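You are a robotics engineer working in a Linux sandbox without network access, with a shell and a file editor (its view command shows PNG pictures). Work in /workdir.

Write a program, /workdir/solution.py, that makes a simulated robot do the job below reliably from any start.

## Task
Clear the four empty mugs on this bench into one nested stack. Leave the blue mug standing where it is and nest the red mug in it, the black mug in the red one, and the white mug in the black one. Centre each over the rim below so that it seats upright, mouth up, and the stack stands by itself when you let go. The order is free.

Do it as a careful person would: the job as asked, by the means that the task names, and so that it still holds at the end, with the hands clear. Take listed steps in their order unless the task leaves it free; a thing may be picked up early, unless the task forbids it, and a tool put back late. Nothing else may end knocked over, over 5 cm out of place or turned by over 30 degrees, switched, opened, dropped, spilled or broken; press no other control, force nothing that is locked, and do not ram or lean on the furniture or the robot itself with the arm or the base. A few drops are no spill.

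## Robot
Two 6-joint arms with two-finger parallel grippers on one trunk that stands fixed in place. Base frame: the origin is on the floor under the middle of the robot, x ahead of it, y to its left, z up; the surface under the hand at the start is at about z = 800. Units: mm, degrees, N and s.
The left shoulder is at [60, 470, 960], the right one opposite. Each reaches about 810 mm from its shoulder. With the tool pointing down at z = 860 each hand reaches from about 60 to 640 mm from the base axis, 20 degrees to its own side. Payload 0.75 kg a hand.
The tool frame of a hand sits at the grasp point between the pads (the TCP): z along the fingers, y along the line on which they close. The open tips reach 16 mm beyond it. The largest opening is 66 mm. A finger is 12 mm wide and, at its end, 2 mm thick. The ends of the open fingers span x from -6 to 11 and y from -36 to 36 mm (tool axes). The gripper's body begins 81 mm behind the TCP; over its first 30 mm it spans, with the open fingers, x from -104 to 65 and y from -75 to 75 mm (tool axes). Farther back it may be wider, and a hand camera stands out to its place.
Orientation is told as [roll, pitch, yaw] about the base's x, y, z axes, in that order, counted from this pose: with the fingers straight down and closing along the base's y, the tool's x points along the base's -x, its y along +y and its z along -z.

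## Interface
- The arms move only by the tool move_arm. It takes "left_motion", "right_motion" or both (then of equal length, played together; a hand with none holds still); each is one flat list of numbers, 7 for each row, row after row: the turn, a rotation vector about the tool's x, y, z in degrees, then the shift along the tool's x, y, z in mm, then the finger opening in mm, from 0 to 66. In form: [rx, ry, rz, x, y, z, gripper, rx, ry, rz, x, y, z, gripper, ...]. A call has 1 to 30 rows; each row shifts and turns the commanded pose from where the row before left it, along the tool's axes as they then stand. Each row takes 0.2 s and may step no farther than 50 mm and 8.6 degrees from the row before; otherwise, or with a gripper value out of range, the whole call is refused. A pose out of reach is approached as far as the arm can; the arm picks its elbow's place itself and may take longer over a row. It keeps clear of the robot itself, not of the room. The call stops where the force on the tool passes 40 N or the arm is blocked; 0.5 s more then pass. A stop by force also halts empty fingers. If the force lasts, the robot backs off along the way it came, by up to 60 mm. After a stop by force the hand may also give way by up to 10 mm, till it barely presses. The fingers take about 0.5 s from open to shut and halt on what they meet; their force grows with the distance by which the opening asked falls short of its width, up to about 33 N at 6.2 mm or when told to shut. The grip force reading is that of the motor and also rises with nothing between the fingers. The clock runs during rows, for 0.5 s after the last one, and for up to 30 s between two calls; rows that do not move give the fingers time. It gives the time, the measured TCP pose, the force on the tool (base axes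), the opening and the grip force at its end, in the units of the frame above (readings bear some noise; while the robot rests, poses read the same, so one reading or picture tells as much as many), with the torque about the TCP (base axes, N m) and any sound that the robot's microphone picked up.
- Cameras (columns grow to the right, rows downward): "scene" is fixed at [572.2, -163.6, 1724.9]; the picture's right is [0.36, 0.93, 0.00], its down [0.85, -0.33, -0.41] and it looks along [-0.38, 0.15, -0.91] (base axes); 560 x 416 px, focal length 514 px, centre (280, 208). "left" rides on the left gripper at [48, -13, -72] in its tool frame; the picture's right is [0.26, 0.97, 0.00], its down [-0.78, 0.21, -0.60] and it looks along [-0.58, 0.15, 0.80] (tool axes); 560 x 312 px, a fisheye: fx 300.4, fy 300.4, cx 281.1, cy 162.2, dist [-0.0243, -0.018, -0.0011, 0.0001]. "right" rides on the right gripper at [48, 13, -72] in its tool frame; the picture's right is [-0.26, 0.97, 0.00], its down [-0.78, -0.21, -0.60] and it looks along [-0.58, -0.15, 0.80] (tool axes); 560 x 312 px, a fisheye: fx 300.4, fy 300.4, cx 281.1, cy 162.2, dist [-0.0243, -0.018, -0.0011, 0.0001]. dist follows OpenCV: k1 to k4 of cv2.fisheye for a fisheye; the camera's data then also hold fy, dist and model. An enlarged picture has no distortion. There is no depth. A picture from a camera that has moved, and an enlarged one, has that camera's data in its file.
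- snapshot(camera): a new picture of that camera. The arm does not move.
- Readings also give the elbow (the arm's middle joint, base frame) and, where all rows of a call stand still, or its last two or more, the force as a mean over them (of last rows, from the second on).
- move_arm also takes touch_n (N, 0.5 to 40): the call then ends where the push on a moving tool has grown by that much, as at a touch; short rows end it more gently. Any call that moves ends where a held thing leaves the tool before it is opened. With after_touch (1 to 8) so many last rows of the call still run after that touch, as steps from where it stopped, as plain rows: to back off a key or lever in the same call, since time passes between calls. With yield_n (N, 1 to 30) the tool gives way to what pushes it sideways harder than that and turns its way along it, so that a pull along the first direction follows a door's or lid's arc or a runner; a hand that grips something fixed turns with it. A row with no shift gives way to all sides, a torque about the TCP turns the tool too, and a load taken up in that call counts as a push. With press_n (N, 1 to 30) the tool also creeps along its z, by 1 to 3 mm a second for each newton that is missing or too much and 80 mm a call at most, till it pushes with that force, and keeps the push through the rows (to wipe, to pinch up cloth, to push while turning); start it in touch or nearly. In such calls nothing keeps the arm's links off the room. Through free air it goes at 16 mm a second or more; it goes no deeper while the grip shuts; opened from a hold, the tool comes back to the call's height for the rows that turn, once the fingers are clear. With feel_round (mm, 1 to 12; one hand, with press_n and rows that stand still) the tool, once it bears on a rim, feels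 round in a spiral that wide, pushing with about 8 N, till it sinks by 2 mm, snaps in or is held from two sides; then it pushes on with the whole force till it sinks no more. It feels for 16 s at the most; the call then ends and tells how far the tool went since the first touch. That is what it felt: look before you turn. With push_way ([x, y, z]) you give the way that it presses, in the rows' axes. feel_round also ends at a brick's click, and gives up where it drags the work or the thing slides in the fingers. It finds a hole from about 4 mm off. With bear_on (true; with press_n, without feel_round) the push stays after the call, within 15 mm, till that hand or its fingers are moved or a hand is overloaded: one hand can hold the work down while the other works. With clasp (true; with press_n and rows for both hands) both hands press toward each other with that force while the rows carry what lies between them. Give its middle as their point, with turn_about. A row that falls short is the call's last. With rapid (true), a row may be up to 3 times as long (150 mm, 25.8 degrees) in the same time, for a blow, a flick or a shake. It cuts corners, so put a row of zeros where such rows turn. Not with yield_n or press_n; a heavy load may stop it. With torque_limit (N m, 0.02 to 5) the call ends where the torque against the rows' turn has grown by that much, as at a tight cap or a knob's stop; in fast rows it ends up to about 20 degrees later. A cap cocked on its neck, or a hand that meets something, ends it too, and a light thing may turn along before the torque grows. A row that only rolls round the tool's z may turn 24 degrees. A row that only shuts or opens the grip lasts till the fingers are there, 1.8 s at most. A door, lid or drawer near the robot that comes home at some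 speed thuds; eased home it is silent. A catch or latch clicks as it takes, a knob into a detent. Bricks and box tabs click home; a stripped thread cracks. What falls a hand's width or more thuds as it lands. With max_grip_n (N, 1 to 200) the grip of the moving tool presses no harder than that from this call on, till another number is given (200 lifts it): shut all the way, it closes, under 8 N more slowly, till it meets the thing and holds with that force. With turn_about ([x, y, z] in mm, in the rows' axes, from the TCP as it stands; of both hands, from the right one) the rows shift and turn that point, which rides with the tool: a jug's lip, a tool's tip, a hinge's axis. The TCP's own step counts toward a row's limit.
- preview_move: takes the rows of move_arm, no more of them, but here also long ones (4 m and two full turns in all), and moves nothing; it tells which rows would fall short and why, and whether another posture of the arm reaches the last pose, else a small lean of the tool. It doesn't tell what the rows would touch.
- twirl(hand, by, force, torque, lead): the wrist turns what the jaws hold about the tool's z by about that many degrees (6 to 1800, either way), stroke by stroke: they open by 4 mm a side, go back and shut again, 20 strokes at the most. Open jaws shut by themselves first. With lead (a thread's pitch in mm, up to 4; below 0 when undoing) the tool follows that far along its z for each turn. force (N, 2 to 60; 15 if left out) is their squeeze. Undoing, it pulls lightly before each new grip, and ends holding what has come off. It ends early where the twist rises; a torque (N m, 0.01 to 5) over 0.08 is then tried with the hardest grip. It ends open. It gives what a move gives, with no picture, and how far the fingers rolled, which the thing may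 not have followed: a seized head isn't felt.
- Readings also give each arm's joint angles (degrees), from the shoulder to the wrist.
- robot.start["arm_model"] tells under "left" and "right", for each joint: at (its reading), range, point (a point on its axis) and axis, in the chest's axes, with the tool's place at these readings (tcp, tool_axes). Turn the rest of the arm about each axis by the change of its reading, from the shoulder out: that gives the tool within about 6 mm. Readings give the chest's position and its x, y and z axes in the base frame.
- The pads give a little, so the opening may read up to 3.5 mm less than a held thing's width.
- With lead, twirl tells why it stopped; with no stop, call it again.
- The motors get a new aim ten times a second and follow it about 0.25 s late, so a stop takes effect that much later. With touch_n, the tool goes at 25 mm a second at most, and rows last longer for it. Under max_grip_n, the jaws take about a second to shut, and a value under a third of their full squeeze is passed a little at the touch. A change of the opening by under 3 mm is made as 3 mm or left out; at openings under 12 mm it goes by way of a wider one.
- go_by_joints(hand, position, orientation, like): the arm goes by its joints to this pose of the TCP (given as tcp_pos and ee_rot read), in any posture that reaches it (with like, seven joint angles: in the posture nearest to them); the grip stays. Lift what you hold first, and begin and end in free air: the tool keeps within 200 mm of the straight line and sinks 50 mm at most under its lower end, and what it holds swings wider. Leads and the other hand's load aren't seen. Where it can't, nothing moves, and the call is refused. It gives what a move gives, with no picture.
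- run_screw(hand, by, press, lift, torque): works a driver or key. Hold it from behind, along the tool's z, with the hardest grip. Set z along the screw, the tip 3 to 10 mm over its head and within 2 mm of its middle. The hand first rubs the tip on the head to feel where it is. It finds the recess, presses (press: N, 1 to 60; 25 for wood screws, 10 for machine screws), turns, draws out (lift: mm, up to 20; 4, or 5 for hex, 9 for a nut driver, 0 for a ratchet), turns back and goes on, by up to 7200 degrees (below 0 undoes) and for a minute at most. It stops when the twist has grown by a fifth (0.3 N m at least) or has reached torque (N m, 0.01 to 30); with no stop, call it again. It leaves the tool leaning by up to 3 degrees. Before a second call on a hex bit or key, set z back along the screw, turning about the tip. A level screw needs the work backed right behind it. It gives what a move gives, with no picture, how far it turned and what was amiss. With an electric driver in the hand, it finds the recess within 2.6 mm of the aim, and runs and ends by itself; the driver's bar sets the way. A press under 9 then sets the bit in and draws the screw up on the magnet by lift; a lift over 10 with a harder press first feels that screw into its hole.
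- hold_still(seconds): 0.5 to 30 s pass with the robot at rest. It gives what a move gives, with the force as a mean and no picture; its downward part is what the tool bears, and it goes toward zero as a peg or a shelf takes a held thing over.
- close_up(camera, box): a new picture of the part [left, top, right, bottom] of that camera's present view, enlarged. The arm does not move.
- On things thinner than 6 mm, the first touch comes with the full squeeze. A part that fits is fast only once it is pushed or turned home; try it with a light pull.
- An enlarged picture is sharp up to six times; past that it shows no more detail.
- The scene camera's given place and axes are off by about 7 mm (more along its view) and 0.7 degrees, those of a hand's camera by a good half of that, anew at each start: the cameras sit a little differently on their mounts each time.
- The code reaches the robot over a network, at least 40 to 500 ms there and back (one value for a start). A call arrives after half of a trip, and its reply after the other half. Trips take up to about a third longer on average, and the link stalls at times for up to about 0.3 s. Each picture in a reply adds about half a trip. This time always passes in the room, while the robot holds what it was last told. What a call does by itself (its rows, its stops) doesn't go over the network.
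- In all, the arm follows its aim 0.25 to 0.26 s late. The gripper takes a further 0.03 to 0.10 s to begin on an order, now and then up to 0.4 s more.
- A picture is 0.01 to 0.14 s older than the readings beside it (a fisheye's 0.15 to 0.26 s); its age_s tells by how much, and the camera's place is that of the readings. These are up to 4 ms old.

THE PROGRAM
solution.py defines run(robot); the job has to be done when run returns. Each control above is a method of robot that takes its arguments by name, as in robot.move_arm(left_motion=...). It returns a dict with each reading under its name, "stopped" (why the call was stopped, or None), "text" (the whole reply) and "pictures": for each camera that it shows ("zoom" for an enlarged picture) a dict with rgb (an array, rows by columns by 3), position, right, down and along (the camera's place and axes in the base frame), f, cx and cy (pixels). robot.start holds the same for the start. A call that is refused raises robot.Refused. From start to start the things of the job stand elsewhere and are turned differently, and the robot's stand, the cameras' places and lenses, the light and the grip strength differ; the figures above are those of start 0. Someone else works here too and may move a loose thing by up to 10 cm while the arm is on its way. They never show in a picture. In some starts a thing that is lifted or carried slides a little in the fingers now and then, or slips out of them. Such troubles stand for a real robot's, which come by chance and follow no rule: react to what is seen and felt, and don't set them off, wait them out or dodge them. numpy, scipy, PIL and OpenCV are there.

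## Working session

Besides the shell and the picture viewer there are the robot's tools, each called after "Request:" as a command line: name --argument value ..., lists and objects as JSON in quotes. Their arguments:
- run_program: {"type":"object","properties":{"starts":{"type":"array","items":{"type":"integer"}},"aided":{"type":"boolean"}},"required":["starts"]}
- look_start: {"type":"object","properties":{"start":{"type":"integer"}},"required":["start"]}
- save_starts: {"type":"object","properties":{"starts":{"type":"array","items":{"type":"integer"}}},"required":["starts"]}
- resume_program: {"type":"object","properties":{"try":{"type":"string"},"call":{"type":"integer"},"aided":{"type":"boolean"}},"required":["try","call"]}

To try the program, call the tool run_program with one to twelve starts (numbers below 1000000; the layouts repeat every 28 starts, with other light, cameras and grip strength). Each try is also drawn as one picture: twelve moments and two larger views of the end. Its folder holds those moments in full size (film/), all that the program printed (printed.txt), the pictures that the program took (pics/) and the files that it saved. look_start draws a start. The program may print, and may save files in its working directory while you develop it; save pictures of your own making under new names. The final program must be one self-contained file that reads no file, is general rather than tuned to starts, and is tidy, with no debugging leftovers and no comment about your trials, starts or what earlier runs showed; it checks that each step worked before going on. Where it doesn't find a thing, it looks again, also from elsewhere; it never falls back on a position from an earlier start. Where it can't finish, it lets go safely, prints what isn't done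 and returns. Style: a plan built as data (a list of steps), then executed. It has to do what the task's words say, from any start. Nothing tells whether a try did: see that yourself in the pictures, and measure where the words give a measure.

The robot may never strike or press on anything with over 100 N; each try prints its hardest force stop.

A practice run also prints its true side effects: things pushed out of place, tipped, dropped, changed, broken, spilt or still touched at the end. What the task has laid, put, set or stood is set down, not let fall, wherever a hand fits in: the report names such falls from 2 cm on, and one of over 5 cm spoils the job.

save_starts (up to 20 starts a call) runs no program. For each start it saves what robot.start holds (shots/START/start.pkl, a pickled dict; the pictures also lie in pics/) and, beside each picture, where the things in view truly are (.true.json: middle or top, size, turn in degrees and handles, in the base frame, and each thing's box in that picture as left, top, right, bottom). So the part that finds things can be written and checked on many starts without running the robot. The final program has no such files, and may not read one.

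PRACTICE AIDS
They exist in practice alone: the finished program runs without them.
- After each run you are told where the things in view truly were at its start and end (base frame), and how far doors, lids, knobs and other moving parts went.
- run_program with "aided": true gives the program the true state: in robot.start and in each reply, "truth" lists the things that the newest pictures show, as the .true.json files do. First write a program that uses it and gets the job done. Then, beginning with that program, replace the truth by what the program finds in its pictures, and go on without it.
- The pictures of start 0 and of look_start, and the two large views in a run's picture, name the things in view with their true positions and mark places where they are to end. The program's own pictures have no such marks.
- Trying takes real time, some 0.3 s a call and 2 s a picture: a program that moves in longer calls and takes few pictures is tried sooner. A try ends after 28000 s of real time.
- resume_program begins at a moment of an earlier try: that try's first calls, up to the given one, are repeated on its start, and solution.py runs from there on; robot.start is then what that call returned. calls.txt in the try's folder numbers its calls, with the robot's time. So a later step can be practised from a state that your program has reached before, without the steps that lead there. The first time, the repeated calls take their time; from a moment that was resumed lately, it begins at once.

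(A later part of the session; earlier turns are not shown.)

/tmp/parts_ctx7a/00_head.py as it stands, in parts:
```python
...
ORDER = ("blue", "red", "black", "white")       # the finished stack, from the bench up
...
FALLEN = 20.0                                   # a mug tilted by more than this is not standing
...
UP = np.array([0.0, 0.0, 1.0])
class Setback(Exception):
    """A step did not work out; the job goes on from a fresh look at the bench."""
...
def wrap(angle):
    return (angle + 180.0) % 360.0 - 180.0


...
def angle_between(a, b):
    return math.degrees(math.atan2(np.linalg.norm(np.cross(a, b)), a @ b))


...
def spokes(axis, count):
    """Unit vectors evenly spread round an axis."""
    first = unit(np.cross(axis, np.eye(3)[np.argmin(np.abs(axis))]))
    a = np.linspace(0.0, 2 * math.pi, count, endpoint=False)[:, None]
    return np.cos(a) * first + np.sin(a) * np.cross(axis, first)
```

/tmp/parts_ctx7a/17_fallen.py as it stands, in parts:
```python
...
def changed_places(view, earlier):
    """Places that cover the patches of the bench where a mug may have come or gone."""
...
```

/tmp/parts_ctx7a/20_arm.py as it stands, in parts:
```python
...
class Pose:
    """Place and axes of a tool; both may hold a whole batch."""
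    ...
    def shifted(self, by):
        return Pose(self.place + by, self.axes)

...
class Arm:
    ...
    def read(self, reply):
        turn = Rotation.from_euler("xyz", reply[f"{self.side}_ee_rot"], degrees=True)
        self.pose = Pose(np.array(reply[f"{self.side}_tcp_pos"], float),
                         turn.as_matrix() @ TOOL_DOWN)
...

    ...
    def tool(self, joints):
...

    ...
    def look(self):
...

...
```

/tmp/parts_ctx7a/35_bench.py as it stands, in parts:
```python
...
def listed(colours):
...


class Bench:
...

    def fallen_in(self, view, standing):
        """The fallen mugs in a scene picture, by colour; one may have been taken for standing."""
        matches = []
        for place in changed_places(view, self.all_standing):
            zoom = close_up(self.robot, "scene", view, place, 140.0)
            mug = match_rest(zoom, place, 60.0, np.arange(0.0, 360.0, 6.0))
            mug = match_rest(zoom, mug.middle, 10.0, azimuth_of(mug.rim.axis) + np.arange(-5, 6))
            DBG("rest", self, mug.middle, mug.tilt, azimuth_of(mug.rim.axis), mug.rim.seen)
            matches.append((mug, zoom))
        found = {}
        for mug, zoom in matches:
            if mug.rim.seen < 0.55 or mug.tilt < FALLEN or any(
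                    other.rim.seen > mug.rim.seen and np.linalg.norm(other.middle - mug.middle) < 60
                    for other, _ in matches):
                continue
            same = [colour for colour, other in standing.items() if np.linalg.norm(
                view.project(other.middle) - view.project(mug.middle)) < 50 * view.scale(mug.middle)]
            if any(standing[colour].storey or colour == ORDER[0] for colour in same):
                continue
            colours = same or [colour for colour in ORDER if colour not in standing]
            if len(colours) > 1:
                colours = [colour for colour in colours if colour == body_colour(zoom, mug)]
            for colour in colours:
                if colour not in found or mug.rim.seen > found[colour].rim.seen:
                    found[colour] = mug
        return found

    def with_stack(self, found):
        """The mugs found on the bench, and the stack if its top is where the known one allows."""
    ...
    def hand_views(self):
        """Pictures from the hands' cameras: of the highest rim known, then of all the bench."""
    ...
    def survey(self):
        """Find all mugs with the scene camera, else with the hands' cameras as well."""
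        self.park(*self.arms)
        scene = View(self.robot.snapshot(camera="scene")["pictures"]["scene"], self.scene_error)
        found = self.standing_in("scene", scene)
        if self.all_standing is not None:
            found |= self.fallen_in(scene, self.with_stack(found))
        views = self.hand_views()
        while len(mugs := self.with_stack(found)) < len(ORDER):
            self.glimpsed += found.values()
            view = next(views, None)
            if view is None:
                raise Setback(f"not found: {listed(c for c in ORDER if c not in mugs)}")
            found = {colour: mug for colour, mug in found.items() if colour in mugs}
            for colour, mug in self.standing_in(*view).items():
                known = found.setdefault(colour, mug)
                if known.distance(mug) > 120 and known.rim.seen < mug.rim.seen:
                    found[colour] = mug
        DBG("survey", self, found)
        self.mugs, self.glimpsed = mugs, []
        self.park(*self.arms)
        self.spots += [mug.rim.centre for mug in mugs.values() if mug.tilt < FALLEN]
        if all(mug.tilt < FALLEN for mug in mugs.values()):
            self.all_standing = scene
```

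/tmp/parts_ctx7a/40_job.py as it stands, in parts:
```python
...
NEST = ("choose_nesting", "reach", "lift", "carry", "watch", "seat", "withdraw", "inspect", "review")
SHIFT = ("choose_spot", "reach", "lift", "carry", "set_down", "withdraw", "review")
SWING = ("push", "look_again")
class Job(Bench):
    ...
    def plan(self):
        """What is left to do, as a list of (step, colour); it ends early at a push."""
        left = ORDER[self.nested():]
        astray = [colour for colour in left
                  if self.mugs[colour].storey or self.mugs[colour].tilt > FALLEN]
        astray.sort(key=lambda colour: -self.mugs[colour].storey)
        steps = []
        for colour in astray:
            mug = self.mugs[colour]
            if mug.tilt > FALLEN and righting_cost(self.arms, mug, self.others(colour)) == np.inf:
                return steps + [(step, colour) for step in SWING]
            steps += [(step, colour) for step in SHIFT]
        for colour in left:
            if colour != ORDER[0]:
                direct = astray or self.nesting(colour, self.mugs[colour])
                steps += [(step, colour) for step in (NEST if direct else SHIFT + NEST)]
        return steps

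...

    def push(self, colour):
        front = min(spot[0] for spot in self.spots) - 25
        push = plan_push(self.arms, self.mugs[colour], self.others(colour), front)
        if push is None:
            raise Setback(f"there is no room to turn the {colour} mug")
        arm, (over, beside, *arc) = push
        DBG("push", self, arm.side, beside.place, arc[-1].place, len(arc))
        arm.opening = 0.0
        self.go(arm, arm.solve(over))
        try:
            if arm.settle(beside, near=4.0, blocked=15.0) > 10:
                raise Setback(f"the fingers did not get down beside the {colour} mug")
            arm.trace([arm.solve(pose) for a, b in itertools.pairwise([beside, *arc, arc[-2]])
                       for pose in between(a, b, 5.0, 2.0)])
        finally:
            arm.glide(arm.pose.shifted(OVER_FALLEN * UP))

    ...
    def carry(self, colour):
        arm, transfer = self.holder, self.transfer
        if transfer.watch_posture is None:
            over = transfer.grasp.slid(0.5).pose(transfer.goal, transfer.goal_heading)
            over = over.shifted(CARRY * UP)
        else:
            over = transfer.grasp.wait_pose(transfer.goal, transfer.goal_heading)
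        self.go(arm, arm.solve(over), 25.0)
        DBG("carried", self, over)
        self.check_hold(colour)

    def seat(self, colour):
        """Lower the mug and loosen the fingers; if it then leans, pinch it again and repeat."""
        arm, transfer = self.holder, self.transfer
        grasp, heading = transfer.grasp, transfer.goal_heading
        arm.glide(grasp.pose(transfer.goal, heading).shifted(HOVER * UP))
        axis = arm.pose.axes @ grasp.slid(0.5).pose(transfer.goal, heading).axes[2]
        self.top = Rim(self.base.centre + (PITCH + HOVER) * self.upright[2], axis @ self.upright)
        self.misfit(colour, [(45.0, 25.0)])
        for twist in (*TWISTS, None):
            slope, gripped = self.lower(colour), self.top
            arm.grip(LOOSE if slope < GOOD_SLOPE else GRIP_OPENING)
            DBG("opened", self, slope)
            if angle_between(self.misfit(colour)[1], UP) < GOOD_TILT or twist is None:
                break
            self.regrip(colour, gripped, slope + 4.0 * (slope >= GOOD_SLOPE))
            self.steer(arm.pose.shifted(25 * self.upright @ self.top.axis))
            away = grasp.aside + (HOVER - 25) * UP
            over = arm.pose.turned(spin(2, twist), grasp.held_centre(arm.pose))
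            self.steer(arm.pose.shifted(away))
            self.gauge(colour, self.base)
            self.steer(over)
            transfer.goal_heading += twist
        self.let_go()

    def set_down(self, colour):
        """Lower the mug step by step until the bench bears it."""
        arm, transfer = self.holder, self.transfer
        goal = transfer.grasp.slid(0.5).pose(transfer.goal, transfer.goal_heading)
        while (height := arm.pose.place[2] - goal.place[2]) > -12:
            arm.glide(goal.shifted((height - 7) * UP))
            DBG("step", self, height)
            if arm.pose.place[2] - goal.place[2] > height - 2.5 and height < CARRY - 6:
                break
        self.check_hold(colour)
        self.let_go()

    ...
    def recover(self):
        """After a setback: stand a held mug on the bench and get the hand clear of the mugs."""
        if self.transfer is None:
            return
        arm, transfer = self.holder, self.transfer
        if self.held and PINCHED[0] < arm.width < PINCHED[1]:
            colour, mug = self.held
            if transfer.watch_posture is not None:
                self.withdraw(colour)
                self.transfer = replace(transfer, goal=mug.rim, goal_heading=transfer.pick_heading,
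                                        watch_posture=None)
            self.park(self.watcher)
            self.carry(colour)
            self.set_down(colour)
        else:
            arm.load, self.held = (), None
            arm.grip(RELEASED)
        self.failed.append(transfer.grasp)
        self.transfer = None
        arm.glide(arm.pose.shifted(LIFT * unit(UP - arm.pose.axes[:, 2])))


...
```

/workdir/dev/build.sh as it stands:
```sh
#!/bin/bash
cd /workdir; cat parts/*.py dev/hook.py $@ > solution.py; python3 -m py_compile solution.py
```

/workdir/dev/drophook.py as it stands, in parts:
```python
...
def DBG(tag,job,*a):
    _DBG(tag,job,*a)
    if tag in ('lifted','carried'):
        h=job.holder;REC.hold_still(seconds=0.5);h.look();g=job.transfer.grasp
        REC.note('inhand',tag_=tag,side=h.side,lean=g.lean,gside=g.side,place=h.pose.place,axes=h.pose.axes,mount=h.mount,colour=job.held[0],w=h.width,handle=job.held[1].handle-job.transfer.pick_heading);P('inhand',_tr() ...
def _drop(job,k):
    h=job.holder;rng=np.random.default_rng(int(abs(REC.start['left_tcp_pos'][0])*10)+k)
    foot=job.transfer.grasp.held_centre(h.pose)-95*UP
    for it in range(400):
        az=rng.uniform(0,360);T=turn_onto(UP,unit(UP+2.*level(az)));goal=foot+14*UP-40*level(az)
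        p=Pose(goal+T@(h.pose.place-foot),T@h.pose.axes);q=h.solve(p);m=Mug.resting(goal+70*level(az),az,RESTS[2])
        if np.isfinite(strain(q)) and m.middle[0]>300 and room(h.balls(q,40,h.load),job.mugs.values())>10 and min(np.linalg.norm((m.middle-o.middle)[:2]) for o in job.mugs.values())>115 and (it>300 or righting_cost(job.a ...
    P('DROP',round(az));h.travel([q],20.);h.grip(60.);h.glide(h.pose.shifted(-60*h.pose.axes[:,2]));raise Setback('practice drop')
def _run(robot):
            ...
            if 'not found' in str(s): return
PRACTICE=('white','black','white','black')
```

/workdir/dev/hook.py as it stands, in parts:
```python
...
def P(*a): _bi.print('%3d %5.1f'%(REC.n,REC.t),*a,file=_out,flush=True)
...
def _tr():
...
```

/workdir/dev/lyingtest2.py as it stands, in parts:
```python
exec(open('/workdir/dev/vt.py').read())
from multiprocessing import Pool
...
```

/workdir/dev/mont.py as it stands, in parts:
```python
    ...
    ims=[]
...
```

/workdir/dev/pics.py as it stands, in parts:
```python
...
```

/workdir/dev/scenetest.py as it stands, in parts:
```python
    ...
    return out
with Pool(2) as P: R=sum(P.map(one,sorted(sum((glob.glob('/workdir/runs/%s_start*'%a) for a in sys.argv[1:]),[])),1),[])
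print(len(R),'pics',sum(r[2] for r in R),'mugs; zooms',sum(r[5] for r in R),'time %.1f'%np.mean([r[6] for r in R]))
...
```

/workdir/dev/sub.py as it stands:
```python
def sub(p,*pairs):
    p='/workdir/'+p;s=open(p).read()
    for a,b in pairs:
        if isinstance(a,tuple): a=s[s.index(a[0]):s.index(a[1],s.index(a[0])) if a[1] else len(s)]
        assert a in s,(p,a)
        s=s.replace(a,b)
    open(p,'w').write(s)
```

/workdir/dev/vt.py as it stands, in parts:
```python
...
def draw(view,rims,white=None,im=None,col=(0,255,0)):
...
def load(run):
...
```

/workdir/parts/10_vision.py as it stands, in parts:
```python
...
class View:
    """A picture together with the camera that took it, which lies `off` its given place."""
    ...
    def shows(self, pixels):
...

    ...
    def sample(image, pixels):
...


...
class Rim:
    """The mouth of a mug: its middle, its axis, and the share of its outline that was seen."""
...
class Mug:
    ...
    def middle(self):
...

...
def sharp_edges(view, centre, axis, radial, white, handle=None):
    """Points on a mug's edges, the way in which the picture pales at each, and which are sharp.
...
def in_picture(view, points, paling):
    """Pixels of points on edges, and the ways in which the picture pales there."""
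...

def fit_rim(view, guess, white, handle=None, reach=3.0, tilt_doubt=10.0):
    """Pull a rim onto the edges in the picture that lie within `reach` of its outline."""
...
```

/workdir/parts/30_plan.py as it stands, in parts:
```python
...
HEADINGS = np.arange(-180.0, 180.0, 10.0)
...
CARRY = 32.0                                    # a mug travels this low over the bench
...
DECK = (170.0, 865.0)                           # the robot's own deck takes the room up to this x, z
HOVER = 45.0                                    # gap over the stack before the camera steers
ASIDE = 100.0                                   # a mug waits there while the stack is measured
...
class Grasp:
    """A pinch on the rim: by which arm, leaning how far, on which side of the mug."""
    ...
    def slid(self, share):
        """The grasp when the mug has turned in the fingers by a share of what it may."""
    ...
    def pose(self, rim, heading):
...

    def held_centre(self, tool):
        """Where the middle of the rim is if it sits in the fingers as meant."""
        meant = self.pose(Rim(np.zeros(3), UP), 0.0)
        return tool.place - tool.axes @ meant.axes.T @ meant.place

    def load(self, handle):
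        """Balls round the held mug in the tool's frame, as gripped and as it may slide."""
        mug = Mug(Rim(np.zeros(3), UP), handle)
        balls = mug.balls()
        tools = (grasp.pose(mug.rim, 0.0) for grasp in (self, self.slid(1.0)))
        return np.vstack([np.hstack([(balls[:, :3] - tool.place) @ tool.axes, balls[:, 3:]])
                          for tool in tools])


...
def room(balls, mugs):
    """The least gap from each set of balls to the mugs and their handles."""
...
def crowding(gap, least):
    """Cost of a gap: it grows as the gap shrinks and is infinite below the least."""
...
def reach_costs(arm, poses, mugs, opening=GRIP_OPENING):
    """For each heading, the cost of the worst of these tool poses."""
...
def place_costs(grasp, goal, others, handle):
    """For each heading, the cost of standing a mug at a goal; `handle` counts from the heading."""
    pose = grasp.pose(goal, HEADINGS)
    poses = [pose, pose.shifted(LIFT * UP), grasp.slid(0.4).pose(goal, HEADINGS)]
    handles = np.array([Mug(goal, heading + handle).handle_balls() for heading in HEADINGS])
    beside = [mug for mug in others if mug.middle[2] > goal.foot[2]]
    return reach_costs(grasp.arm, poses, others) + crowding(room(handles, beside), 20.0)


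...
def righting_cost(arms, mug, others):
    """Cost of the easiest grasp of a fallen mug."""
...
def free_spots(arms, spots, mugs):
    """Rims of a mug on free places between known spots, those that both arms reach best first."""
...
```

```bash
cd /workdir && grep -B12 "black.*t90" runs/031_start*/dbg.txt | grep " rest " | awk '{gsub(/[\[\]]/," ");print $1,$2,$(NF-5),$(NF-4),$(NF-2),$(NF-1),substr($NF,1,4)}' | sed 's/runs.031_start//; s/dbg.txt//' | awk '$NF>0.35' | tr '\n' '|'; python3 dev/pics.py 400 031_start0:242 031_start0:112 031_start5:110
```

```text
0/- 34 320. -280. 90.0 -27.000000000000025 0.84|0/- 35 321.4 -279.4 90.0 -28.00000000000003 0.85|0/- 36 320.7 -279.5 90.0 -27.000000000000025 0.85|0/- 37 320.3 -279.3 90.0 -28.00000000000003 0.84|0/- 38 320.2 -280.1 90.0 -26.999999999999996 0.84|0/- 39 321.7 -279.2 90.0 -28.00000000000003 0.84|0/-107 171.6 461.1 -120.6 90.0 -38.000000000000014 0.81|0/-108 171.6 461.5 -120.1 90.0 -38.000000000000014 0.81|0/-109 171.6 461.7 -120.6 90.0 -38.000000000000014 0.81|0/-110 171.6 461.4 -120.3 90.0 -38.000000000000014 0.81|0/-111 171.6 460.8 -121.1 90.0 -38.000000000000014 0.81|0/-112 171.6 325.1 -84. 0.0 0.0 0.78|0/-113 171.6 461.2 -120.2 90.0 -38.000000000000014 0.81|0/-114 171.6 323.8 -83.9 0.0 0.0 0.78|0/-130 211.3 461.1 -120.6 90.0 -38.000000000000014 0.81|0/-131 211.3 461.5 -120.1 90.0 -38.000000000000014 0.81|0/-132 211.3 461.7 -120.6 90.0 -38.000000000000014 0.81|0/-133 211.3 461.4 -120.3 90.0 -38.000000000000014 0.81|0/-134 211.3 460.8 -121.1 90.0 -38.000000000000014 0.81|0/-135 211.3 325.1 -84. 0.0 0.0 0.79|0/-136 211.3 461.2 -120.2 90.0 -38.000000000000014 0.81|14/- 49 311.5 -258.9 90.0 -158.00000000000003 0.85|14/- 50 312.7 -259.4 90.0 -159.00000000000003 0.86|14/- 51 311.5 -259.1 90.0 -158.00000000000003 0.86|14/-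 52 312.1 -258.7 90.0 -159.00000000000003 0.86|14/- 53 312.6 -258.4 90.0 -159.00000000000003 0.86|14/- 54 312.1 -259.4 90.0 -159.00000000000003 0.86|14/- 70 313.3 -258.6 90.0 -159.00000000000003 0.86|14/- 71 312.3 -259.8 90.0 -159.00000000000003 0.86|14/- 72 312.9 -259.1 90.0 -159.00000000000003 0.86|14/- 73 312. -258.7 90.0 -159.00000000000003 0.86|14/- 74 311.7 -259. 90.0 -159.00000000000003 0.86|14/- 75 313.1 -259.9 90.0 -159.00000000000003 0.86|14/- 98 309.9 -261.8 90.0 -159.00000000000003 0.85|14/- 99 310.9 -262.1 90.0 -159.00000000000003 0.86|14/-100 192.9 310.5 -262.1 90.0 -158.00000000000003 0.86|14/-101 192.9 311. -262.9 90.0 -159.00000000000003 0.86|14/-102 192.9 310.1 -262. 90.0 -158.00000000000003 0.86|14/-103 192.9 310.7 -262.4 90.0 -159.00000000000003 0.87|14/-104 192.9 310.7 -262.3 90.0 -159.00000000000003 0.87|14/-128 254.6 309.8 -268.5 90.0 -159.00000000000003 0.86|14/-129 254.6 309.3 -269.2 90.0 -158.00000000000003 0.86|14/-130 254.6 310.9 -269.7 90.0 -159.00000000000003 0.85|14/-131 254.6 310.5 -268.9 90.0 -159.00000000000003 0.86|14/-132 254.6 310. -268.7 90.0 -159.00000000000003 0.86|14/-133 254.6 310.6 -269.1 90.0 -159.00000000000003 0.86|14/-134 254.6 310.6 -269.1 90.0 -159.00000000000003 0.86|14/-152 311.9 309.8 -268.5 90.0 -159.00000000000003 0.86|14/-153 311.9 309.3 -269.2 90.0 -158.00000000000003 0.86|14/-154 311.9 310.9 -269.7 90.0 -159.00000000000003 0.85|14/-155 311.9 310.5 -268.9 90.0 -159.00000000000003 0.86|14/-156 311.9 310. -268.7 90.0 -159.00000000000003 0.86|14/-157 311.9 310.6 -269.1 90.0 -159.00000000000003 0.86|14/-158 311.9 310.6 -269.1 90.0 -159.00000000000003 0.86|14/-174 353.8 309.8 -268.5 90.0 -159.00000000000003 0.86|14/-175 353.8 309.3 -269.2 90.0 -158.00000000000003 0.86|14/-176 353.8 310.9 -269.7 90.0 -159.00000000000003 0.85|14/-177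 353.8 310.5 -268.9 90.0 -159.00000000000003 0.86|14/-178 353.8 310. -268.7 90.0 -159.00000000000003 0.86|14/-179 353.8 310.6 -269.1 90.0 -159.00000000000003 0.86|14/-180 353.8 310.6 -269.1 90.0 -159.00000000000003 0.86|14/-197 395.4 309.8 -268.5 90.0 -159.00000000000003 0.86|14/-198 395.4 309.3 -269.2 90.0 -158.00000000000003 0.86|14/-199 395.4 310.9 -269.7 90.0 -159.00000000000003 0.85|14/-200 395.4 310.5 -268.9 90.0 -159.00000000000003 0.86|14/-201 395.4 310. -268.7 90.0 -159.00000000000003 0.86|14/-202 395.4 310.6 -269.1 90.0 -159.00000000000003 0.86|14/-203 395.4 310.6 -269.1 90.0 -159.00000000000003 0.86|14/-220 447.2 309.8 -268.5 90.0 -159.00000000000003 0.86|14/-221 447.2 309.3 -269.2 90.0 -158.00000000000003 0.86|14/-222 447.2 310.9 -269.7 90.0 -159.00000000000003 0.85|14/-223 447.2 310.5 -268.9 90.0 -159.00000000000003 0.86|14/-224 447.2 310. -268.7 90.0 -159.00000000000003 0.86|14/-225 447.2 310.6 -269.1 90.0 -159.00000000000003 0.86|14/-226 447.2 310.6 -269.1 90.0 -159.00000000000003 0.86|14/-248 503.7 309.9 -275.2 90.0 -159.00000000000003 0.86|14/-249 503.7 309.3 -275.8 90.0 -158.00000000000003 0.87|14/-250 503.7 308.9 -275.8 90.0 -158.00000000000003 0.86|14/-251 503.7 310.1 -275.3 90.0 -159.00000000000003 0.86|14/-252 503.7 309.3 -276.5 90.0 -159.00000000000003 0.86|14/-253 503.7 308.9 -275.9 90.0 -159.00000000000003 0.86|14/-254 503.7 309. -275.9 90.0 -159.00000000000003 0.86|14/-272 552.0 309.9 -275.2 90.0 -159.00000000000003 0.86|14/-273 552.0 309.3 -275.8 90.0 -158.00000000000003 0.87|14/-274 552.0 308.9 -275.8 90.0 -158.00000000000003 0.86|14/-275 552.0 310.1 -275.3 90.0 -159.00000000000003 0.86|14/-276 552.0 309.3 -276.5 90.0 -159.00000000000003 0.86|14/-277 552.0 308.9 -275.9 90.0 -159.00000000000003 0.86|14/-278 552.0 309. -275.9 90.0 -159.00000000000003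 0.86|14/-294 591.7 309.9 -275.2 90.0 -159.00000000000003 0.87|14/-295 591.7 309.3 -275.8 90.0 -158.00000000000003 0.87|14/-296 591.7 308.9 -275.8 90.0 -158.00000000000003 0.86|14/-297 591.7 310.1 -275.3 90.0 -159.00000000000003 0.86|14/-298 591.7 309.3 -276.5 90.0 -159.00000000000003 0.86|14/-299 591.7 308.9 -275.9 90.0 -159.00000000000003 0.86|14/-300 591.7 309. -275.9 90.0 -159.00000000000003 0.86|14/-324 649.1 309.9 -275.2 90.0 -159.00000000000003 0.86|14/-325 649.1 309.3 -275.8 90.0 -158.00000000000003 0.87|14/-326 649.1 308.9 -275.8 90.0 -159.00000000000003 0.86|14/-327 649.1 310.1 -275.3 90.0 -159.00000000000003 0.86|14/-328 649.1 309.3 -276.5 90.0 -159.00000000000003 0.86|14/-329 649.1 308.9 -275.9 90.0 -158.00000000000003 0.86|14/-330 649.1 309. -275.9 90.0 -159.00000000000003 0.86|14/-348 700.8 309.9 -275.2 90.0 -159.00000000000003 0.86|14/-349 700.8 309.3 -275.8 90.0 -158.00000000000003 0.87|14/-350 700.8 308.9 -275.8 90.0 -158.00000000000003 0.86|14/-351 700.8 310.1 -275.3 90.0 -159.00000000000003 0.86|14/-352 700.8 309.3 -276.5 90.0 -159.00000000000003 0.86|14/-353 700.8 308.9 -275.9 90.0 -158.00000000000003 0.86|14/-354 700.8 309. -275.9 90.0 -159.00000000000003 0.86|5/- 33 320. -234.4 90.0 -81.00000000000003 0.81|5/- 34 330.9 -226.2 90.0 -173.00000000000003 0.53|5/- 35 321.1 -233.1 90.0 -82.00000000000003 0.82|5/- 36 320.5 -234.4 90.0 -81.00000000000003 0.81|5/- 37 320.7 -233.3 90.0 -81.0 0.82|5/- 38 331.5 -146.1 90.0 -177.00000000000003 0.36|5/- 39 319.9 -233.7 90.0 -81.00000000000003 0.82|5/-106 176.8 528.3 -6.7 90.0 111.0 0.64|5/-107 176.8 526.9 -7. 90.0 -70.00000000000003 0.63|5/-108 176.8 526.7 -6.4 90.0 -70.00000000000001 0.64|5/-109 176.8 528.6 -6.2 90.0 111.00000000000001 0.64|5/-110 176.8 528.6 -5.5 90.0 111.0 0.65|5/-111 176.8 524.5 -7.4 90.0 -68.00000000000001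 0.63|5/-112 176.8 529.6 -5.8 90.0 110.0 0.64|9/- 34 353.6 -445.8 90.0 -110.00000000000001 0.86|9/- 35 353.9 -445.7 90.0 -110.00000000000001 0.87|9/- 36 354.4 -445.8 90.0 -110.00000000000001 0.87|9/- 38 354.3 -445.4 90.0 -111.00000000000001 0.87|9/- 39 354.3 -445.5 90.0 -111.00000000000001 0.87|9/- 40 353.4 -446. 90.0 -110.00000000000001 0.86|9/- 42 353. -444.7 90.0 -110.00000000000001 0.86|9/-109 190.6 492.1 -48.2 90.0 -116.00000000000001 0.76|9/-110 190.6 492.5 -48.2 90.0 -117.0 0.77|9/-111 190.6 492.6 -48.1 90.0 -116.00000000000001 0.77|9/-112 190.6 491.9 -47.2 90.0 -117.0 0.76|9/-113 190.6 492. -47.9 90.0 63.999999999999986 0.62|9/-114 190.6 492.6 -47.6 90.0 -116.00000000000001 0.77|9/-193 334.3 356. -434.5 90.0 -129.00000000000003 0.86|9/-194 334.3 355. -434.8 90.0 -129.0 0.86|9/-196 334.3 355.3 -434. 90.0 -129.00000000000003 0.87|9/-197 334.3 356.2 -434.5 90.0 -128.0 0.85|9/-198 334.3 355.5 -434.4 90.0 -129.0 0.86|9/-200 334.3 354.6 -434.2 90.0 -129.00000000000003 0.86|
```

View /tmp/m.png

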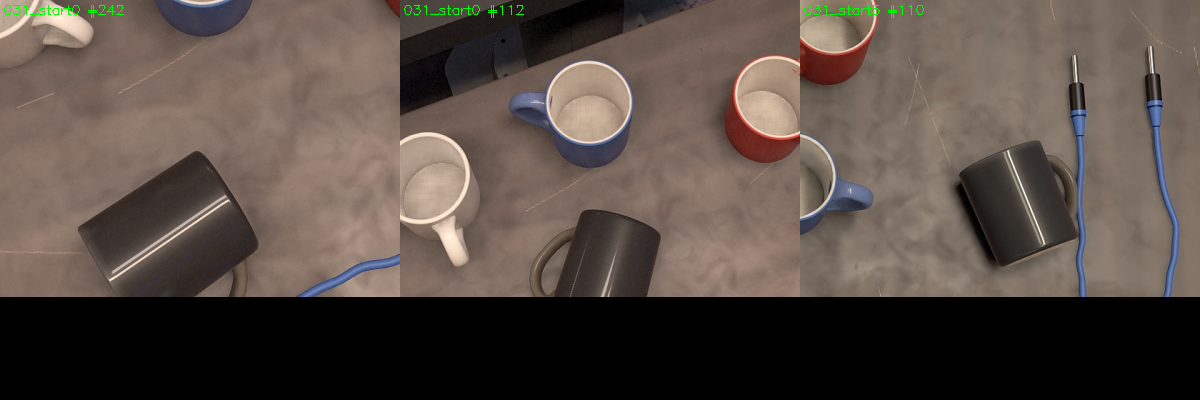

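```bash
cd /workdir && cat > /tmp/e.py <<'E'
exec(open('/workdir/dev/sub.py').read())
sub('parts/35_bench.py',
('''    def fallen_in(self, view, standing):
        """The fallen mugs in a scene picture, by colour; one may have been taken for standing."""
        matches = []
        for place in changed_places(view, self.all_standing):
''','''    def fallen_in(self, view, standing, least):
        """The fallen mugs in a scene picture, by colour; one may have been taken for standing."""
        matches = []
        for place in changed_places(view, self.all_standing or view):
'''),
('mug.rim.seen < 0.55 or mug.tilt','mug.rim.seen < least or mug.tilt'),
(('        if self.all_standing is not None:','            found = {colour: mug for'),'''        found |= self.fallen_in(scene, self.with_stack(found), 0.55)
        views = self.hand_views()
        while len(mugs := self.with_stack(found)) < len(ORDER):
            self.glimpsed += found.values()
            if (view := next(views, None)) is None:
                mugs = self.fallen_in(scene, mugs, 0.35) | mugs     # it may show only in part
                break
'''),
('''        DBG("survey", self, found)
''','''        if len(mugs) < len(ORDER):
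            raise Setback(f"not found: {listed(c for c in ORDER if c not in mugs)}")
        DBG("survey", self, mugs)
'''))
E
python3 /tmp/e.py; cat > dev/inhand.py <<'E'
exec(open('/workdir/dev/vt.py').read())
import os
D=[]
for d in sorted(sum([glob.glob('/workdir/runs/%s_start*'%a) for a in sys.argv[1:]],[])):
    L=load(d)
    for i,e in enumerate(L):
        if e[0]=='note:inhand':
            r=L[i-1][2];k=e[1];T=[t for t in r.get('truth',[]) if t['name']=='mug'];t=min(T,key=lambda t:np.linalg.norm(np.array(t['centre'])-k['place']),default=None)
            D.append(dict(k,run=os.path.basename(d),pic=r['pictures'][k['side']],tilt=t and t['tilt']))
pickle.dump(D,open('/tmp/inhand.pkl','wb'));ims=[]
for k in D:
    v=View(k['pic'],k['axes']@k['mount']);m=Grasp(None,k['lean'],k['gside']).pose(Rim(np.zeros(3),UP),0.);T=k['axes']@m.axes.T;g=Rim(k['place']-T@m.place,T@UP)
    im=draw(v,[g]);cv2.putText(im,'%s %d w%.1f t%d/%d'%(k['side'][0],k['lean'],k['w'],k['tilt'],angle_between(g.axis,UP)),(5,300),0,1,(0,255,255),2);ims.append(cv2.resize(im,None,fx=.43,fy=.43,interpolation=cv2.INTER_AREA))
while len(ims)%6: ims.append(ims[0]*0)
cv2.imwrite('/tmp/m.png',np.vstack([np.hstack(ims[i:i+6]) for i in range(0,len(ims),6)]))
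E
python3 dev/inhand.py 031
```

```text
(no output)
```

View /tmp/m.png

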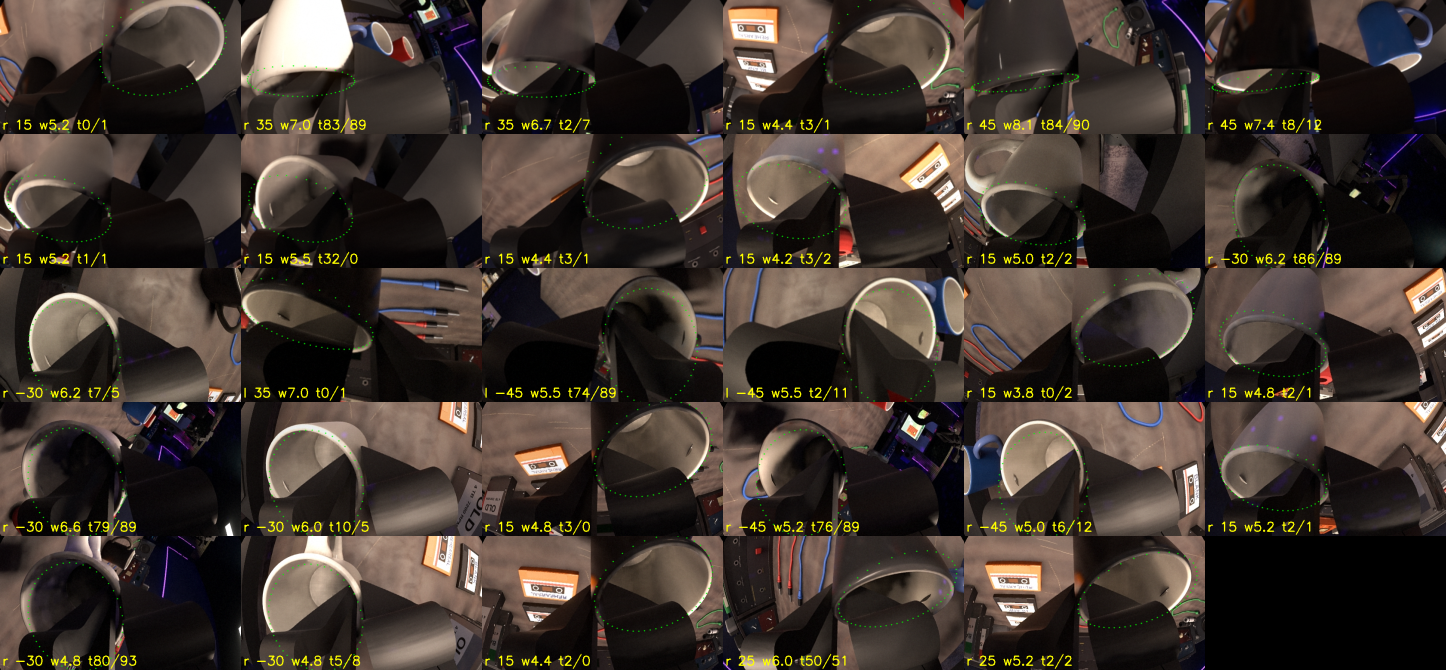

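```bash
cd /workdir && cat > /tmp/t.py <<'E'
exec(open('/workdir/dev/vt.py').read())
D=pickle.load(open('/tmp/inhand.pkl','rb'))
def held_rim(grasp,tool):
    m=grasp.pose(Rim(np.zeros(3),UP),0.);T=tool.axes@m.axes.T;return Rim(tool.place-T@m.place,T@UP)
def lean_seen(view,tool,grasp,white):
    shade=cv2.GaussianBlur(np.sqrt(view.pale),(0,0),2.5)
    slope=np.stack(np.gradient(shade)[::-1],axis=-1);slope/=np.linalg.norm(slope,axis=-1,keepdims=True)+0.1
    shifts=np.array(list(itertools.product(np.arange(-10,10.1,1.25),(-2.5,-1.25,0,1.25,2.5),np.arange(-5,15.1,1.25))))@tool.axes.T
    out=[]
    for lean in np.arange(-60,61,4.):
        rim=held_rim(replace(grasp,lean=lean),tool)
        pts,pal,sh=sharp_edges(view,rim.centre,rim.axis,spokes(rim.axis,48),white)
        px,nm=in_picture(view,pts[sh]+shifts[:,None],pal[sh])
        sc=(np.sum(view.sample(slope,px)*nm,axis=-1)*view.shows(px)).mean(axis=1)
        out.append((sc.max(),lean,Rim(rim.centre+shifts[sc.argmax()],rim.axis),shifts[sc.argmax()]@tool.axes))
    return out
ims=[];t=time.process_time()
for k in D:
    v=View(k['pic'],k['axes']@k['mount']);tool=Pose(k['place'],k['axes']);g=Grasp(None,k['lean'],k['gside']);w=k['colour']=='white'
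    out=lean_seen(v,tool,g,w);s,lean,rim,sh=max(out,key=lambda o:o[0]);rival=max(o[0] for o in out if abs(o[1]-lean)>18)
    print('%s %3d>%3d s%.2f/%.2f tilt %2d/%2d %s'%(k['colour'][0],k['lean'],lean,s,rival,angle_between(rim.axis,UP),k['tilt'],sh.round().astype(int)),end='\n' if len(ims)%2 else '  |  ')
    ims.append(cv2.resize(draw(v,[rim],[w]),None,fx=.43,fy=.43,interpolation=cv2.INTER_AREA))
print((time.process_time()-t)/len(D))
while len(ims)%6: ims.append(ims[0]*0)
cv2.imwrite('/tmp/m.png',np.vstack([np.hstack(ims[i:i+6]) for i in range(0,len(ims),6)]))
E
python3 /tmp/t.py
```

```text
w  15>-12 s0.44/0.27 tilt 27/ 0 [-6  3 -5]  |  w  35> 56 s0.41/0.40 tilt 100/83 [-2 -3 15]
w  35> 48 s0.22/0.18 tilt 20/ 2 [-4 -2 -5]  |  b  15> 12 s0.44/0.30 tilt  3/ 3 [-8 -1 -4]
b  45> 60 s0.47/0.22 tilt 98/84 [-7 -1  9]  |  b  45> 40 s0.58/0.20 tilt  7/ 8 [-1  1  2]
w  15> 48 s0.24/0.18 tilt 32/ 1 [-7  3 -1]  |  w  15> 48 s0.32/0.31 tilt 32/32 [-10   0   1]
b  15> 12 s0.48/0.31 tilt  3/ 3 [-8 -1 -4]  |  w  15> 16 s0.34/0.33 tilt  3/ 3 [ 0 -1 15]
w  15> 16 s0.31/0.24 tilt  1/ 2 [-4  0  1]  |  w -30>-32 s0.41/0.21 tilt 90/86 [3 0 4]
w -30>-28 s0.55/0.42 tilt  3/ 7 [ 4 -1  9]  |  b  35> 36 s0.55/0.23 tilt  1/ 0 [-4  1  1]
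b -45>-32 s0.43/0.25 tilt 78/74 [ 2  0 12]  |  b -45>-32 s0.62/0.37 tilt  1/ 2 [ 3  0 14]
w  15>-20 s0.41/0.31 tilt 37/ 0 [-10  -3  -4]  |  w  15> 16 s0.31/0.28 tilt  2/ 2 [-5 -2  6]
w -30>-40 s0.36/0.35 tilt 97/79 [10  2 -4]  |  w -30>-12 s0.58/0.41 tilt 12/10 [ 1 -1  4]
b  15> 16 s0.44/0.36 tilt  1/ 3 [-2  0  1]  |  b -45>-24 s0.43/0.31 tilt 74/76 [ 0  0 15]
b -45>-28 s0.56/0.36 tilt  4/ 6 [ 2  0 15]  |  w  15> 12 s0.42/0.22 tilt  1/ 2 [-2 -2  0]
w -30>-36 s0.31/0.28 tilt 97/80 [10  2 -2]  |  w -30>  0 s0.44/0.38 tilt 24/ 5 [ 4  0 12]
b  15> 16 s0.39/0.30 tilt  0/ 2 [-3  0  0]  |  b  25>-60 s0.30/0.25 tilt 50/50 [-8 -3 -4]
b  25> 20 s0.47/0.34 tilt  3/ 2 [-4  0  4]  |  1.7736594242068966
```

```bash
cd /workdir && cat > /tmp/t.py <<'E'
exec(open('/workdir/dev/vt.py').read())
from multiprocessing import Pool
D=pickle.load(open('/tmp/inhand.pkl','rb'))
def held_rim(grasp,tool):
    m=grasp.pose(Rim(np.zeros(3),UP),0.);T=tool.axes@m.axes.T;return Rim(tool.place-T@m.place,T@UP)
def one(k):
    t=time.process_time()
    v=View(k['pic'],k['axes']@k['mount']);tool=Pose(k['place'],k['axes']);g=Grasp(None,k['lean'],k['gside']);w=k['colour']=='white';out=[]
    for lean in np.arange(-45,56,10.):
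        r0=held_rim(replace(g,lean=lean),tool)
        for d in (0,8):
            r=fit_rim(v,Rim(r0.centre-d*r0.axis,r0.axis),w,None,reach=6.)
            a=r.axis@tool.axes;c=(r.centre-r0.centre)@tool.axes
            if abs(a[1])<.2 and np.linalg.norm(c)<25: out.append((r.seen,np.degrees(np.arctan2(-a[0],-a[2])),r,c))
    s,lean,rim,sh=max(out,key=lambda o:o[0]);rival=max([0]+[o[0] for o in out if abs(o[1]-lean)>15])
    return '%s %3d>%3d s%.2f/%.2f tilt %2d/%2d %s'%(k['colour'][0],k['lean'],lean,s,rival,angle_between(rim.axis,UP),k['tilt'],sh.round().astype(int)),cv2.resize(draw(v,[rim],[w]),None,fx=.43,fy=.43,interpolation=cv2.INTER_AREA)
with Pool(2) as P: O=P.map(one,[k for k in D if k['tilt']<45])
for i,o in enumerate(O): print(o[0],end='\n' if i%2 else '  |  ')
ims=[o[1] for o in O]
while len(ims)%6: ims.append(ims[0]*0)
cv2.imwrite('/tmp/m.png',np.vstack([np.hstack(ims[i:i+6]) for i in range(0,len(ims),6)]))
E
python3 /tmp/t.py
```

```text
w  15> 14 s0.61/0.13 tilt  0/ 0 [-1  2  2]  |  w  35> 29 s0.36/0.00 tilt  2/ 2 [-5 -2  5]
b  15> 13 s0.44/0.16 tilt  2/ 3 [-9  0 -4]  |  b  45> 40 s0.57/0.13 tilt  7/ 8 [-2  2  5]
w  15> 15 s0.34/0.24 tilt  3/ 1 [-4 -6  5]  |  w  15>-16 s0.49/0.20 tilt 31/32 [ 2  1 -8]
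b  15> 15 s0.44/0.09 tilt  3/ 3 [-6  0 -2]  |  w  15> 16 s0.49/0.22 tilt  6/ 3 [ 2 -1 14]
w  15> 12 s0.49/0.14 tilt  5/ 2 [-5 -3 -2]  |  w -30>-29 s0.56/0.15 tilt  6/ 7 [ 2 -2 12]
b  35> 35 s0.58/0.04 tilt  1/ 0 [-6  0 -5]  |  b -45>-30 s0.67/0.25 tilt  2/ 2 [ 3  1 10]
w  15> 15 s0.56/0.12 tilt  2/ 0 [-2 -2 -2]  |  w  15> 13 s0.37/0.23 tilt  1/ 2 [-5  1 -2]
w -30>-13 s0.59/0.29 tilt 11/10 [ 2 -1  5]  |  b  15> 14 s0.42/0.15 tilt  4/ 3 [ 0  1 -2]
b -45>-25 s0.69/0.18 tilt  7/ 6 [ 2 -1 17]  |  w  15> 13 s0.46/0.24 tilt  1/ 2 [-3  0 -1]
w -30>-17 s0.59/0.25 tilt  7/ 5 [4 0 4]  |  b  15> 15 s0.63/0.19 tilt  1/ 2 [-3 -1 -2]
b  25> 20 s0.65/0.10 tilt  2/ 2 [-2  1  2]  |  
```

View /tmp/m.png

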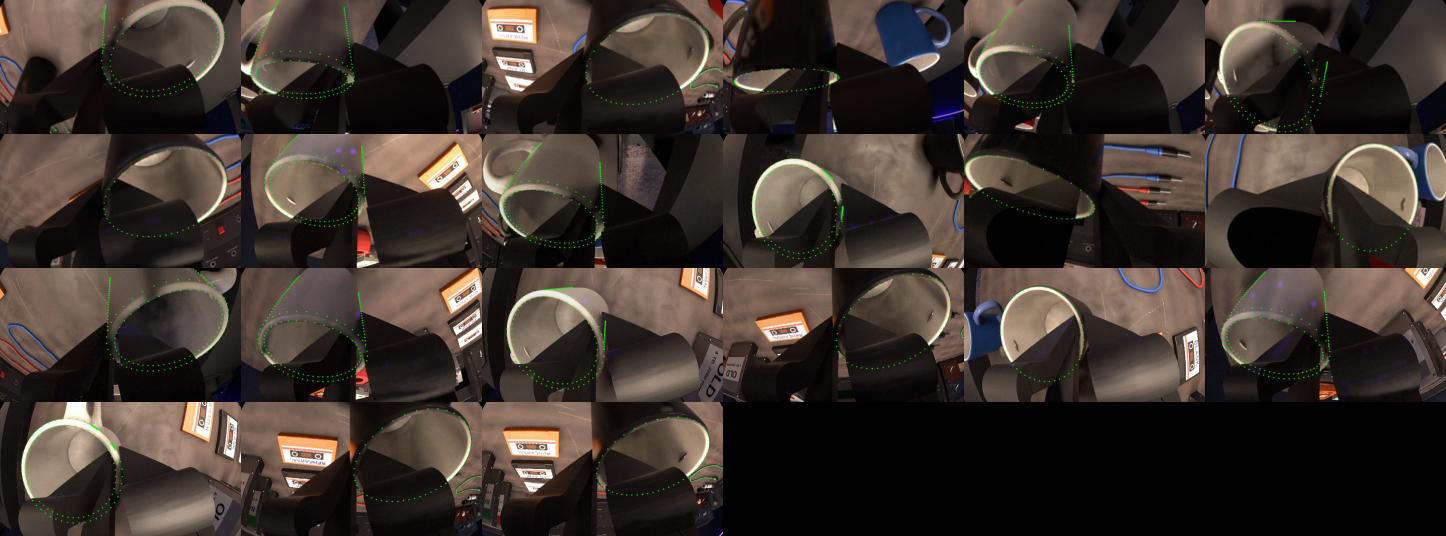

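```bash
cd /workdir && cat > /tmp/e.py <<'E'
exec(open('/workdir/dev/sub.py').read())
sub('parts/30_plan.py',
(('    def held_centre(self, tool):','    def load(self'),'''    def held(self, tool):
        """The rim, if it sits in the fingers as meant."""
        meant = self.pose(Rim(np.zeros(3), UP), 0.0)
        turn = tool.axes @ meant.axes.T
        return Rim(tool.place - turn @ meant.place, turn @ UP)

    def as_seen(self, view, tool, white):
        """The grasp with the lean that the hand's own camera shows, if it shows the rim."""
        best, least = self, 0.3
        for lean, slide in itertools.product(np.arange(-45.0, 56.0, 10.0), (0.0, 8.0)):
            guess = replace(self, lean=lean).held(tool)
            guess.centre -= slide * guess.axis
            rim = fit_rim(view, guess, white, reach=6.0)
            x, y, z = rim.axis @ tool.axes
            if rim.seen > least and abs(y) < 0.2 and np.linalg.norm(rim.centre - guess.centre) < 22:
                best, least = replace(self, lean=math.degrees(math.atan2(-x, -z))), rim.seen
        return best

'''),
('''HOVER = 45.0 ''','''BRINK = 360.0                                   # short of this x, a mug might roll off the bench
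HOVER = 45.0 '''),
('''    return reach_costs(grasp.arm, poses, others) + crowding(room(handles, beside), 20.0)
''','''    return (reach_costs(grasp.arm, poses, others) + crowding(room(handles, beside), 20.0)
            + max(BRINK - goal.centre[0], 0) / 40)
'''))
import re
p='/workdir/parts/40_job.py';s=open(p).read();s=re.sub(r'held_centre\(([\w.]+)\)',r'held(\1).centre',s);open(p,'w').write(s)
sub('parts/40_job.py',
('"carry", "set_down", "withdraw"','"carry", "straighten", "set_down", "withdraw"'),
('''            over = transfer.grasp.slid(0.5).pose(transfer.goal, transfer.goal_heading)
            over = over.shifted(CARRY * UP)
''','''            over = transfer.grasp.pose(transfer.goal, transfer.goal_heading).shifted(CARRY * UP)
'''),
('''        axis = arm.pose.axes @ grasp.slid(0.5).pose(transfer.goal, heading).axes[2]
''','''        axis = grasp.slid(0.5).held(arm.pose).axis
'''),
('''    def set_down(self, colour):''','''    def straighten(self, colour):
        """Hold a mug that has turned in the fingers upright again, over another spot if need be."""
        arm, transfer, others = self.holder, self.transfer, self.others(colour)
        handle = self.held[1].handle - transfer.pick_heading
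        for _ in range(3):
            grasp = transfer.grasp.as_seen(arm.look(), arm.pose, colour == "white")
            DBG("lean", self, transfer.grasp.lean, round(grasp.lean))
            if abs(grasp.lean - transfer.grasp.lean) < 8:
                return
            spots = [transfer.goal, *free_spots(self.arms, self.spots, others)]
            costs = np.array([place_costs(grasp, spot, others, handle)
                              + np.linalg.norm(spot.centre - transfer.goal.centre) / 30
                              for spot in spots]) + np.abs(wrap(HEADINGS - transfer.goal_heading)) / 30
            if costs.min() == np.inf:
                return
            k, j = np.unravel_index(np.argmin(costs), costs.shape)
            transfer.grasp, transfer.goal, transfer.goal_heading = grasp, spots[k], HEADINGS[j]
            arm.load = grasp.load(handle)
            self.carry(colour)

    def set_down(self, colour):'''),
('goal = transfer.grasp.slid(0.5).pose(transfer.goal, transfer.goal_heading)','goal = transfer.grasp.pose(transfer.goal, transfer.goal_heading)'),
('''            self.carry(colour)
            self.set_down(colour)
''','''            for step in (self.carry, self.straighten, self.set_down):
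                step(colour)
'''),
('''            if mug.tilt > FALLEN and righting_cost(self.arms, mug, self.others(colour)) == np.inf:
''','''            if mug.tilt > FALLEN and (len(self.failed) > 3 or righting_cost(
                    self.arms, mug, self.others(colour)) == np.inf):
'''),
('''    def push(self, colour):
''','''    def push(self, colour):
        self.failed = []
'''))
E
python3 /tmp/e.py; sed -i 's/held_centre(h.pose)/held(h.pose).centre/' dev/drophook.py; grep -n "held_centre" parts/*.py dev/hook.py dev/plantest.py; python3 - <<'E'
s=open('/workdir/dev/drophook.py').read()
s=s.replace("    if tag in ('lifted','carried'):","    if tag=='lean': P('true',_tr())\n    if 0:")
s=s.replace("for it in range(400):","for it in range(1500):").replace("it>300 or","it>1400 or").replace("m.middle[0]>300 and","320<m.middle[0]<520 and")
s=s.replace("    P('DROP',round(az))","    else: raise Setback('no drop')\n    P('DROP',round(az))")
s=s.replace("PRACTICE=('white','black','white','black')","PRACTICE=('white','black','red')")
open('/workdir/dev/drophook.py','w').write(s)
E
sh dev/build.sh dev/drophook.py; cat dev/plantest.py | head -30; timeout 500 python3 dev/plantest.py up 0 28 | tail -8
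```

```text
exec(open('/workdir/dev/t8.py').read().split('for s in map')[0])
from multiprocessing import Pool
def sim(job):
    o='';folds=[]
    for step,c in job.plan():
        if not step.startswith('choose'): continue
        getattr(job,step)(c);t=job.transfer;g=t.grasp;a=g.arm;m=job.mugs[c]
        o+=' | %s%s%d%+d c%.0f f%d/%d'%('' if step=='choose_nesting' else 'SHIFT%s '%t.goal.centre[:2].astype(int),g.arm.side[0],g.lean,g.side,t.cost,a.solve(g.pose(m.rim,t.pick_heading))[2],a.solve(g.pose(t.goal,t.goal_heading))[2])
        job.out=o;a.opening=42;job.go(a,a.solve(g.look_pose(m.rim,t.pick_heading)))
        put(a,g.pose(m.rim,t.pick_heading).shifted((CARRY+max(LEVELS[0]-m.rim.centre[2],0))*UP));job.mugs.pop(c);a.opening=0;a.load=g.load(m.handle-t.pick_heading);a.width=5
        job.carry(c)
        if t.watch_posture is not None: job.go(job.watcher,t.watch_posture)
        a.load=();a.opening=30;put(a,g.pose(t.goal,t.goal_heading).shifted(LIFT*UP));job.mugs[c]=t.moved(m);job.park(*job.arms)
        if FALL: break
    return o
def one(s):
    global job,GAP,LOW
    st=pickle.load(open(f'/workdir/shots/{s%28}/start.pkl','rb'));job=Job(Fake(st));job.out=''
    T=truth_rims(json.load(open(f'/workdir/shots/{s%28}/pics/000_scene.true.json'))['things'])
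    t0=time.time();GAP=[];LOW=[];job.park(*job.arms)
    job.mugs={c:Mug(Rim(t[0],UP),t[1]) for c,t in zip(C,T)};job.spots=[m.rim.centre for m in job.mugs.values()];pre=''
    if FALL:
        rng=np.random.default_rng(s);k=rng.integers(1,4)
        for i in range(1,k): job.mugs[ORDER[i]]=Mug(Rim(job.mugs['blue'].rim.centre+i*PITCH*UP,UP),rng.uniform(0,360))
        while True:
            m=Mug.resting(job.mugs[ORDER[k]].middle+rng.normal(0,55,3),rng.uniform(0,360),RESTS[rng.integers(1,4)])
            if 260<m.middle[0]<540 and min(np.linalg.norm((m.middle-o.middle)[:2]) for c,o in job.mugs.items() if c!=ORDER[k])>105: break
        job.mugs[ORDER[k]]=m;pre='%s %s t%d az%d'%(ORDER[k],m.middle[:2].astype(int),m.tilt,azimuth_of(m.rim.axis))
    try: o=sim(job)
    except Setback as e: o=job.out+' !!!'+str(e)
20  | l35+1 c8 f100/74 | r15-1 c8 f79/78 | r35-1 c9 f107/78 gap[32 78] 33s
21  | l35+1 c7 f98/69 | l45+1 c9 f67/67 | r45-1 c8 f107/78 gap[34 35] 21s
22  | l25+1 c8 f96/74 | r25-1 c8 f82/80 | r45-1 c9 f107/82 gap[32 79] 29s
23  | l25+1 c7 f127/76 | r25-1 c8 f65/75 | r45-1 c9 f97/77 gap[32 79] 30s
24  | l25+1 c7 f113/69 | l45-1 c9 f96/77 | r45-1 c9 f101/82 gap[32 80] 22s
25  | l25+1 c7 f106/70 | l45+1 c9 f63/78 | r45-1 c8 f103/74 gap[32 57] 21s
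26  | r15+1 c8 f71/101 | r25-1 c9 f67/96 | r35-1 c9 f116/86 gap[32 83] 25s
27  | l15+1 c7 f133/86 | r45-1 c9 f77/74 | SHIFT[ 360 -140] r15+1 c1 f113/103 | l45-1 c12 f52/82 gap[27 79] 23s
```

```bash
cd /workdir; sh dev/build.sh
```

```text
(no output)
```

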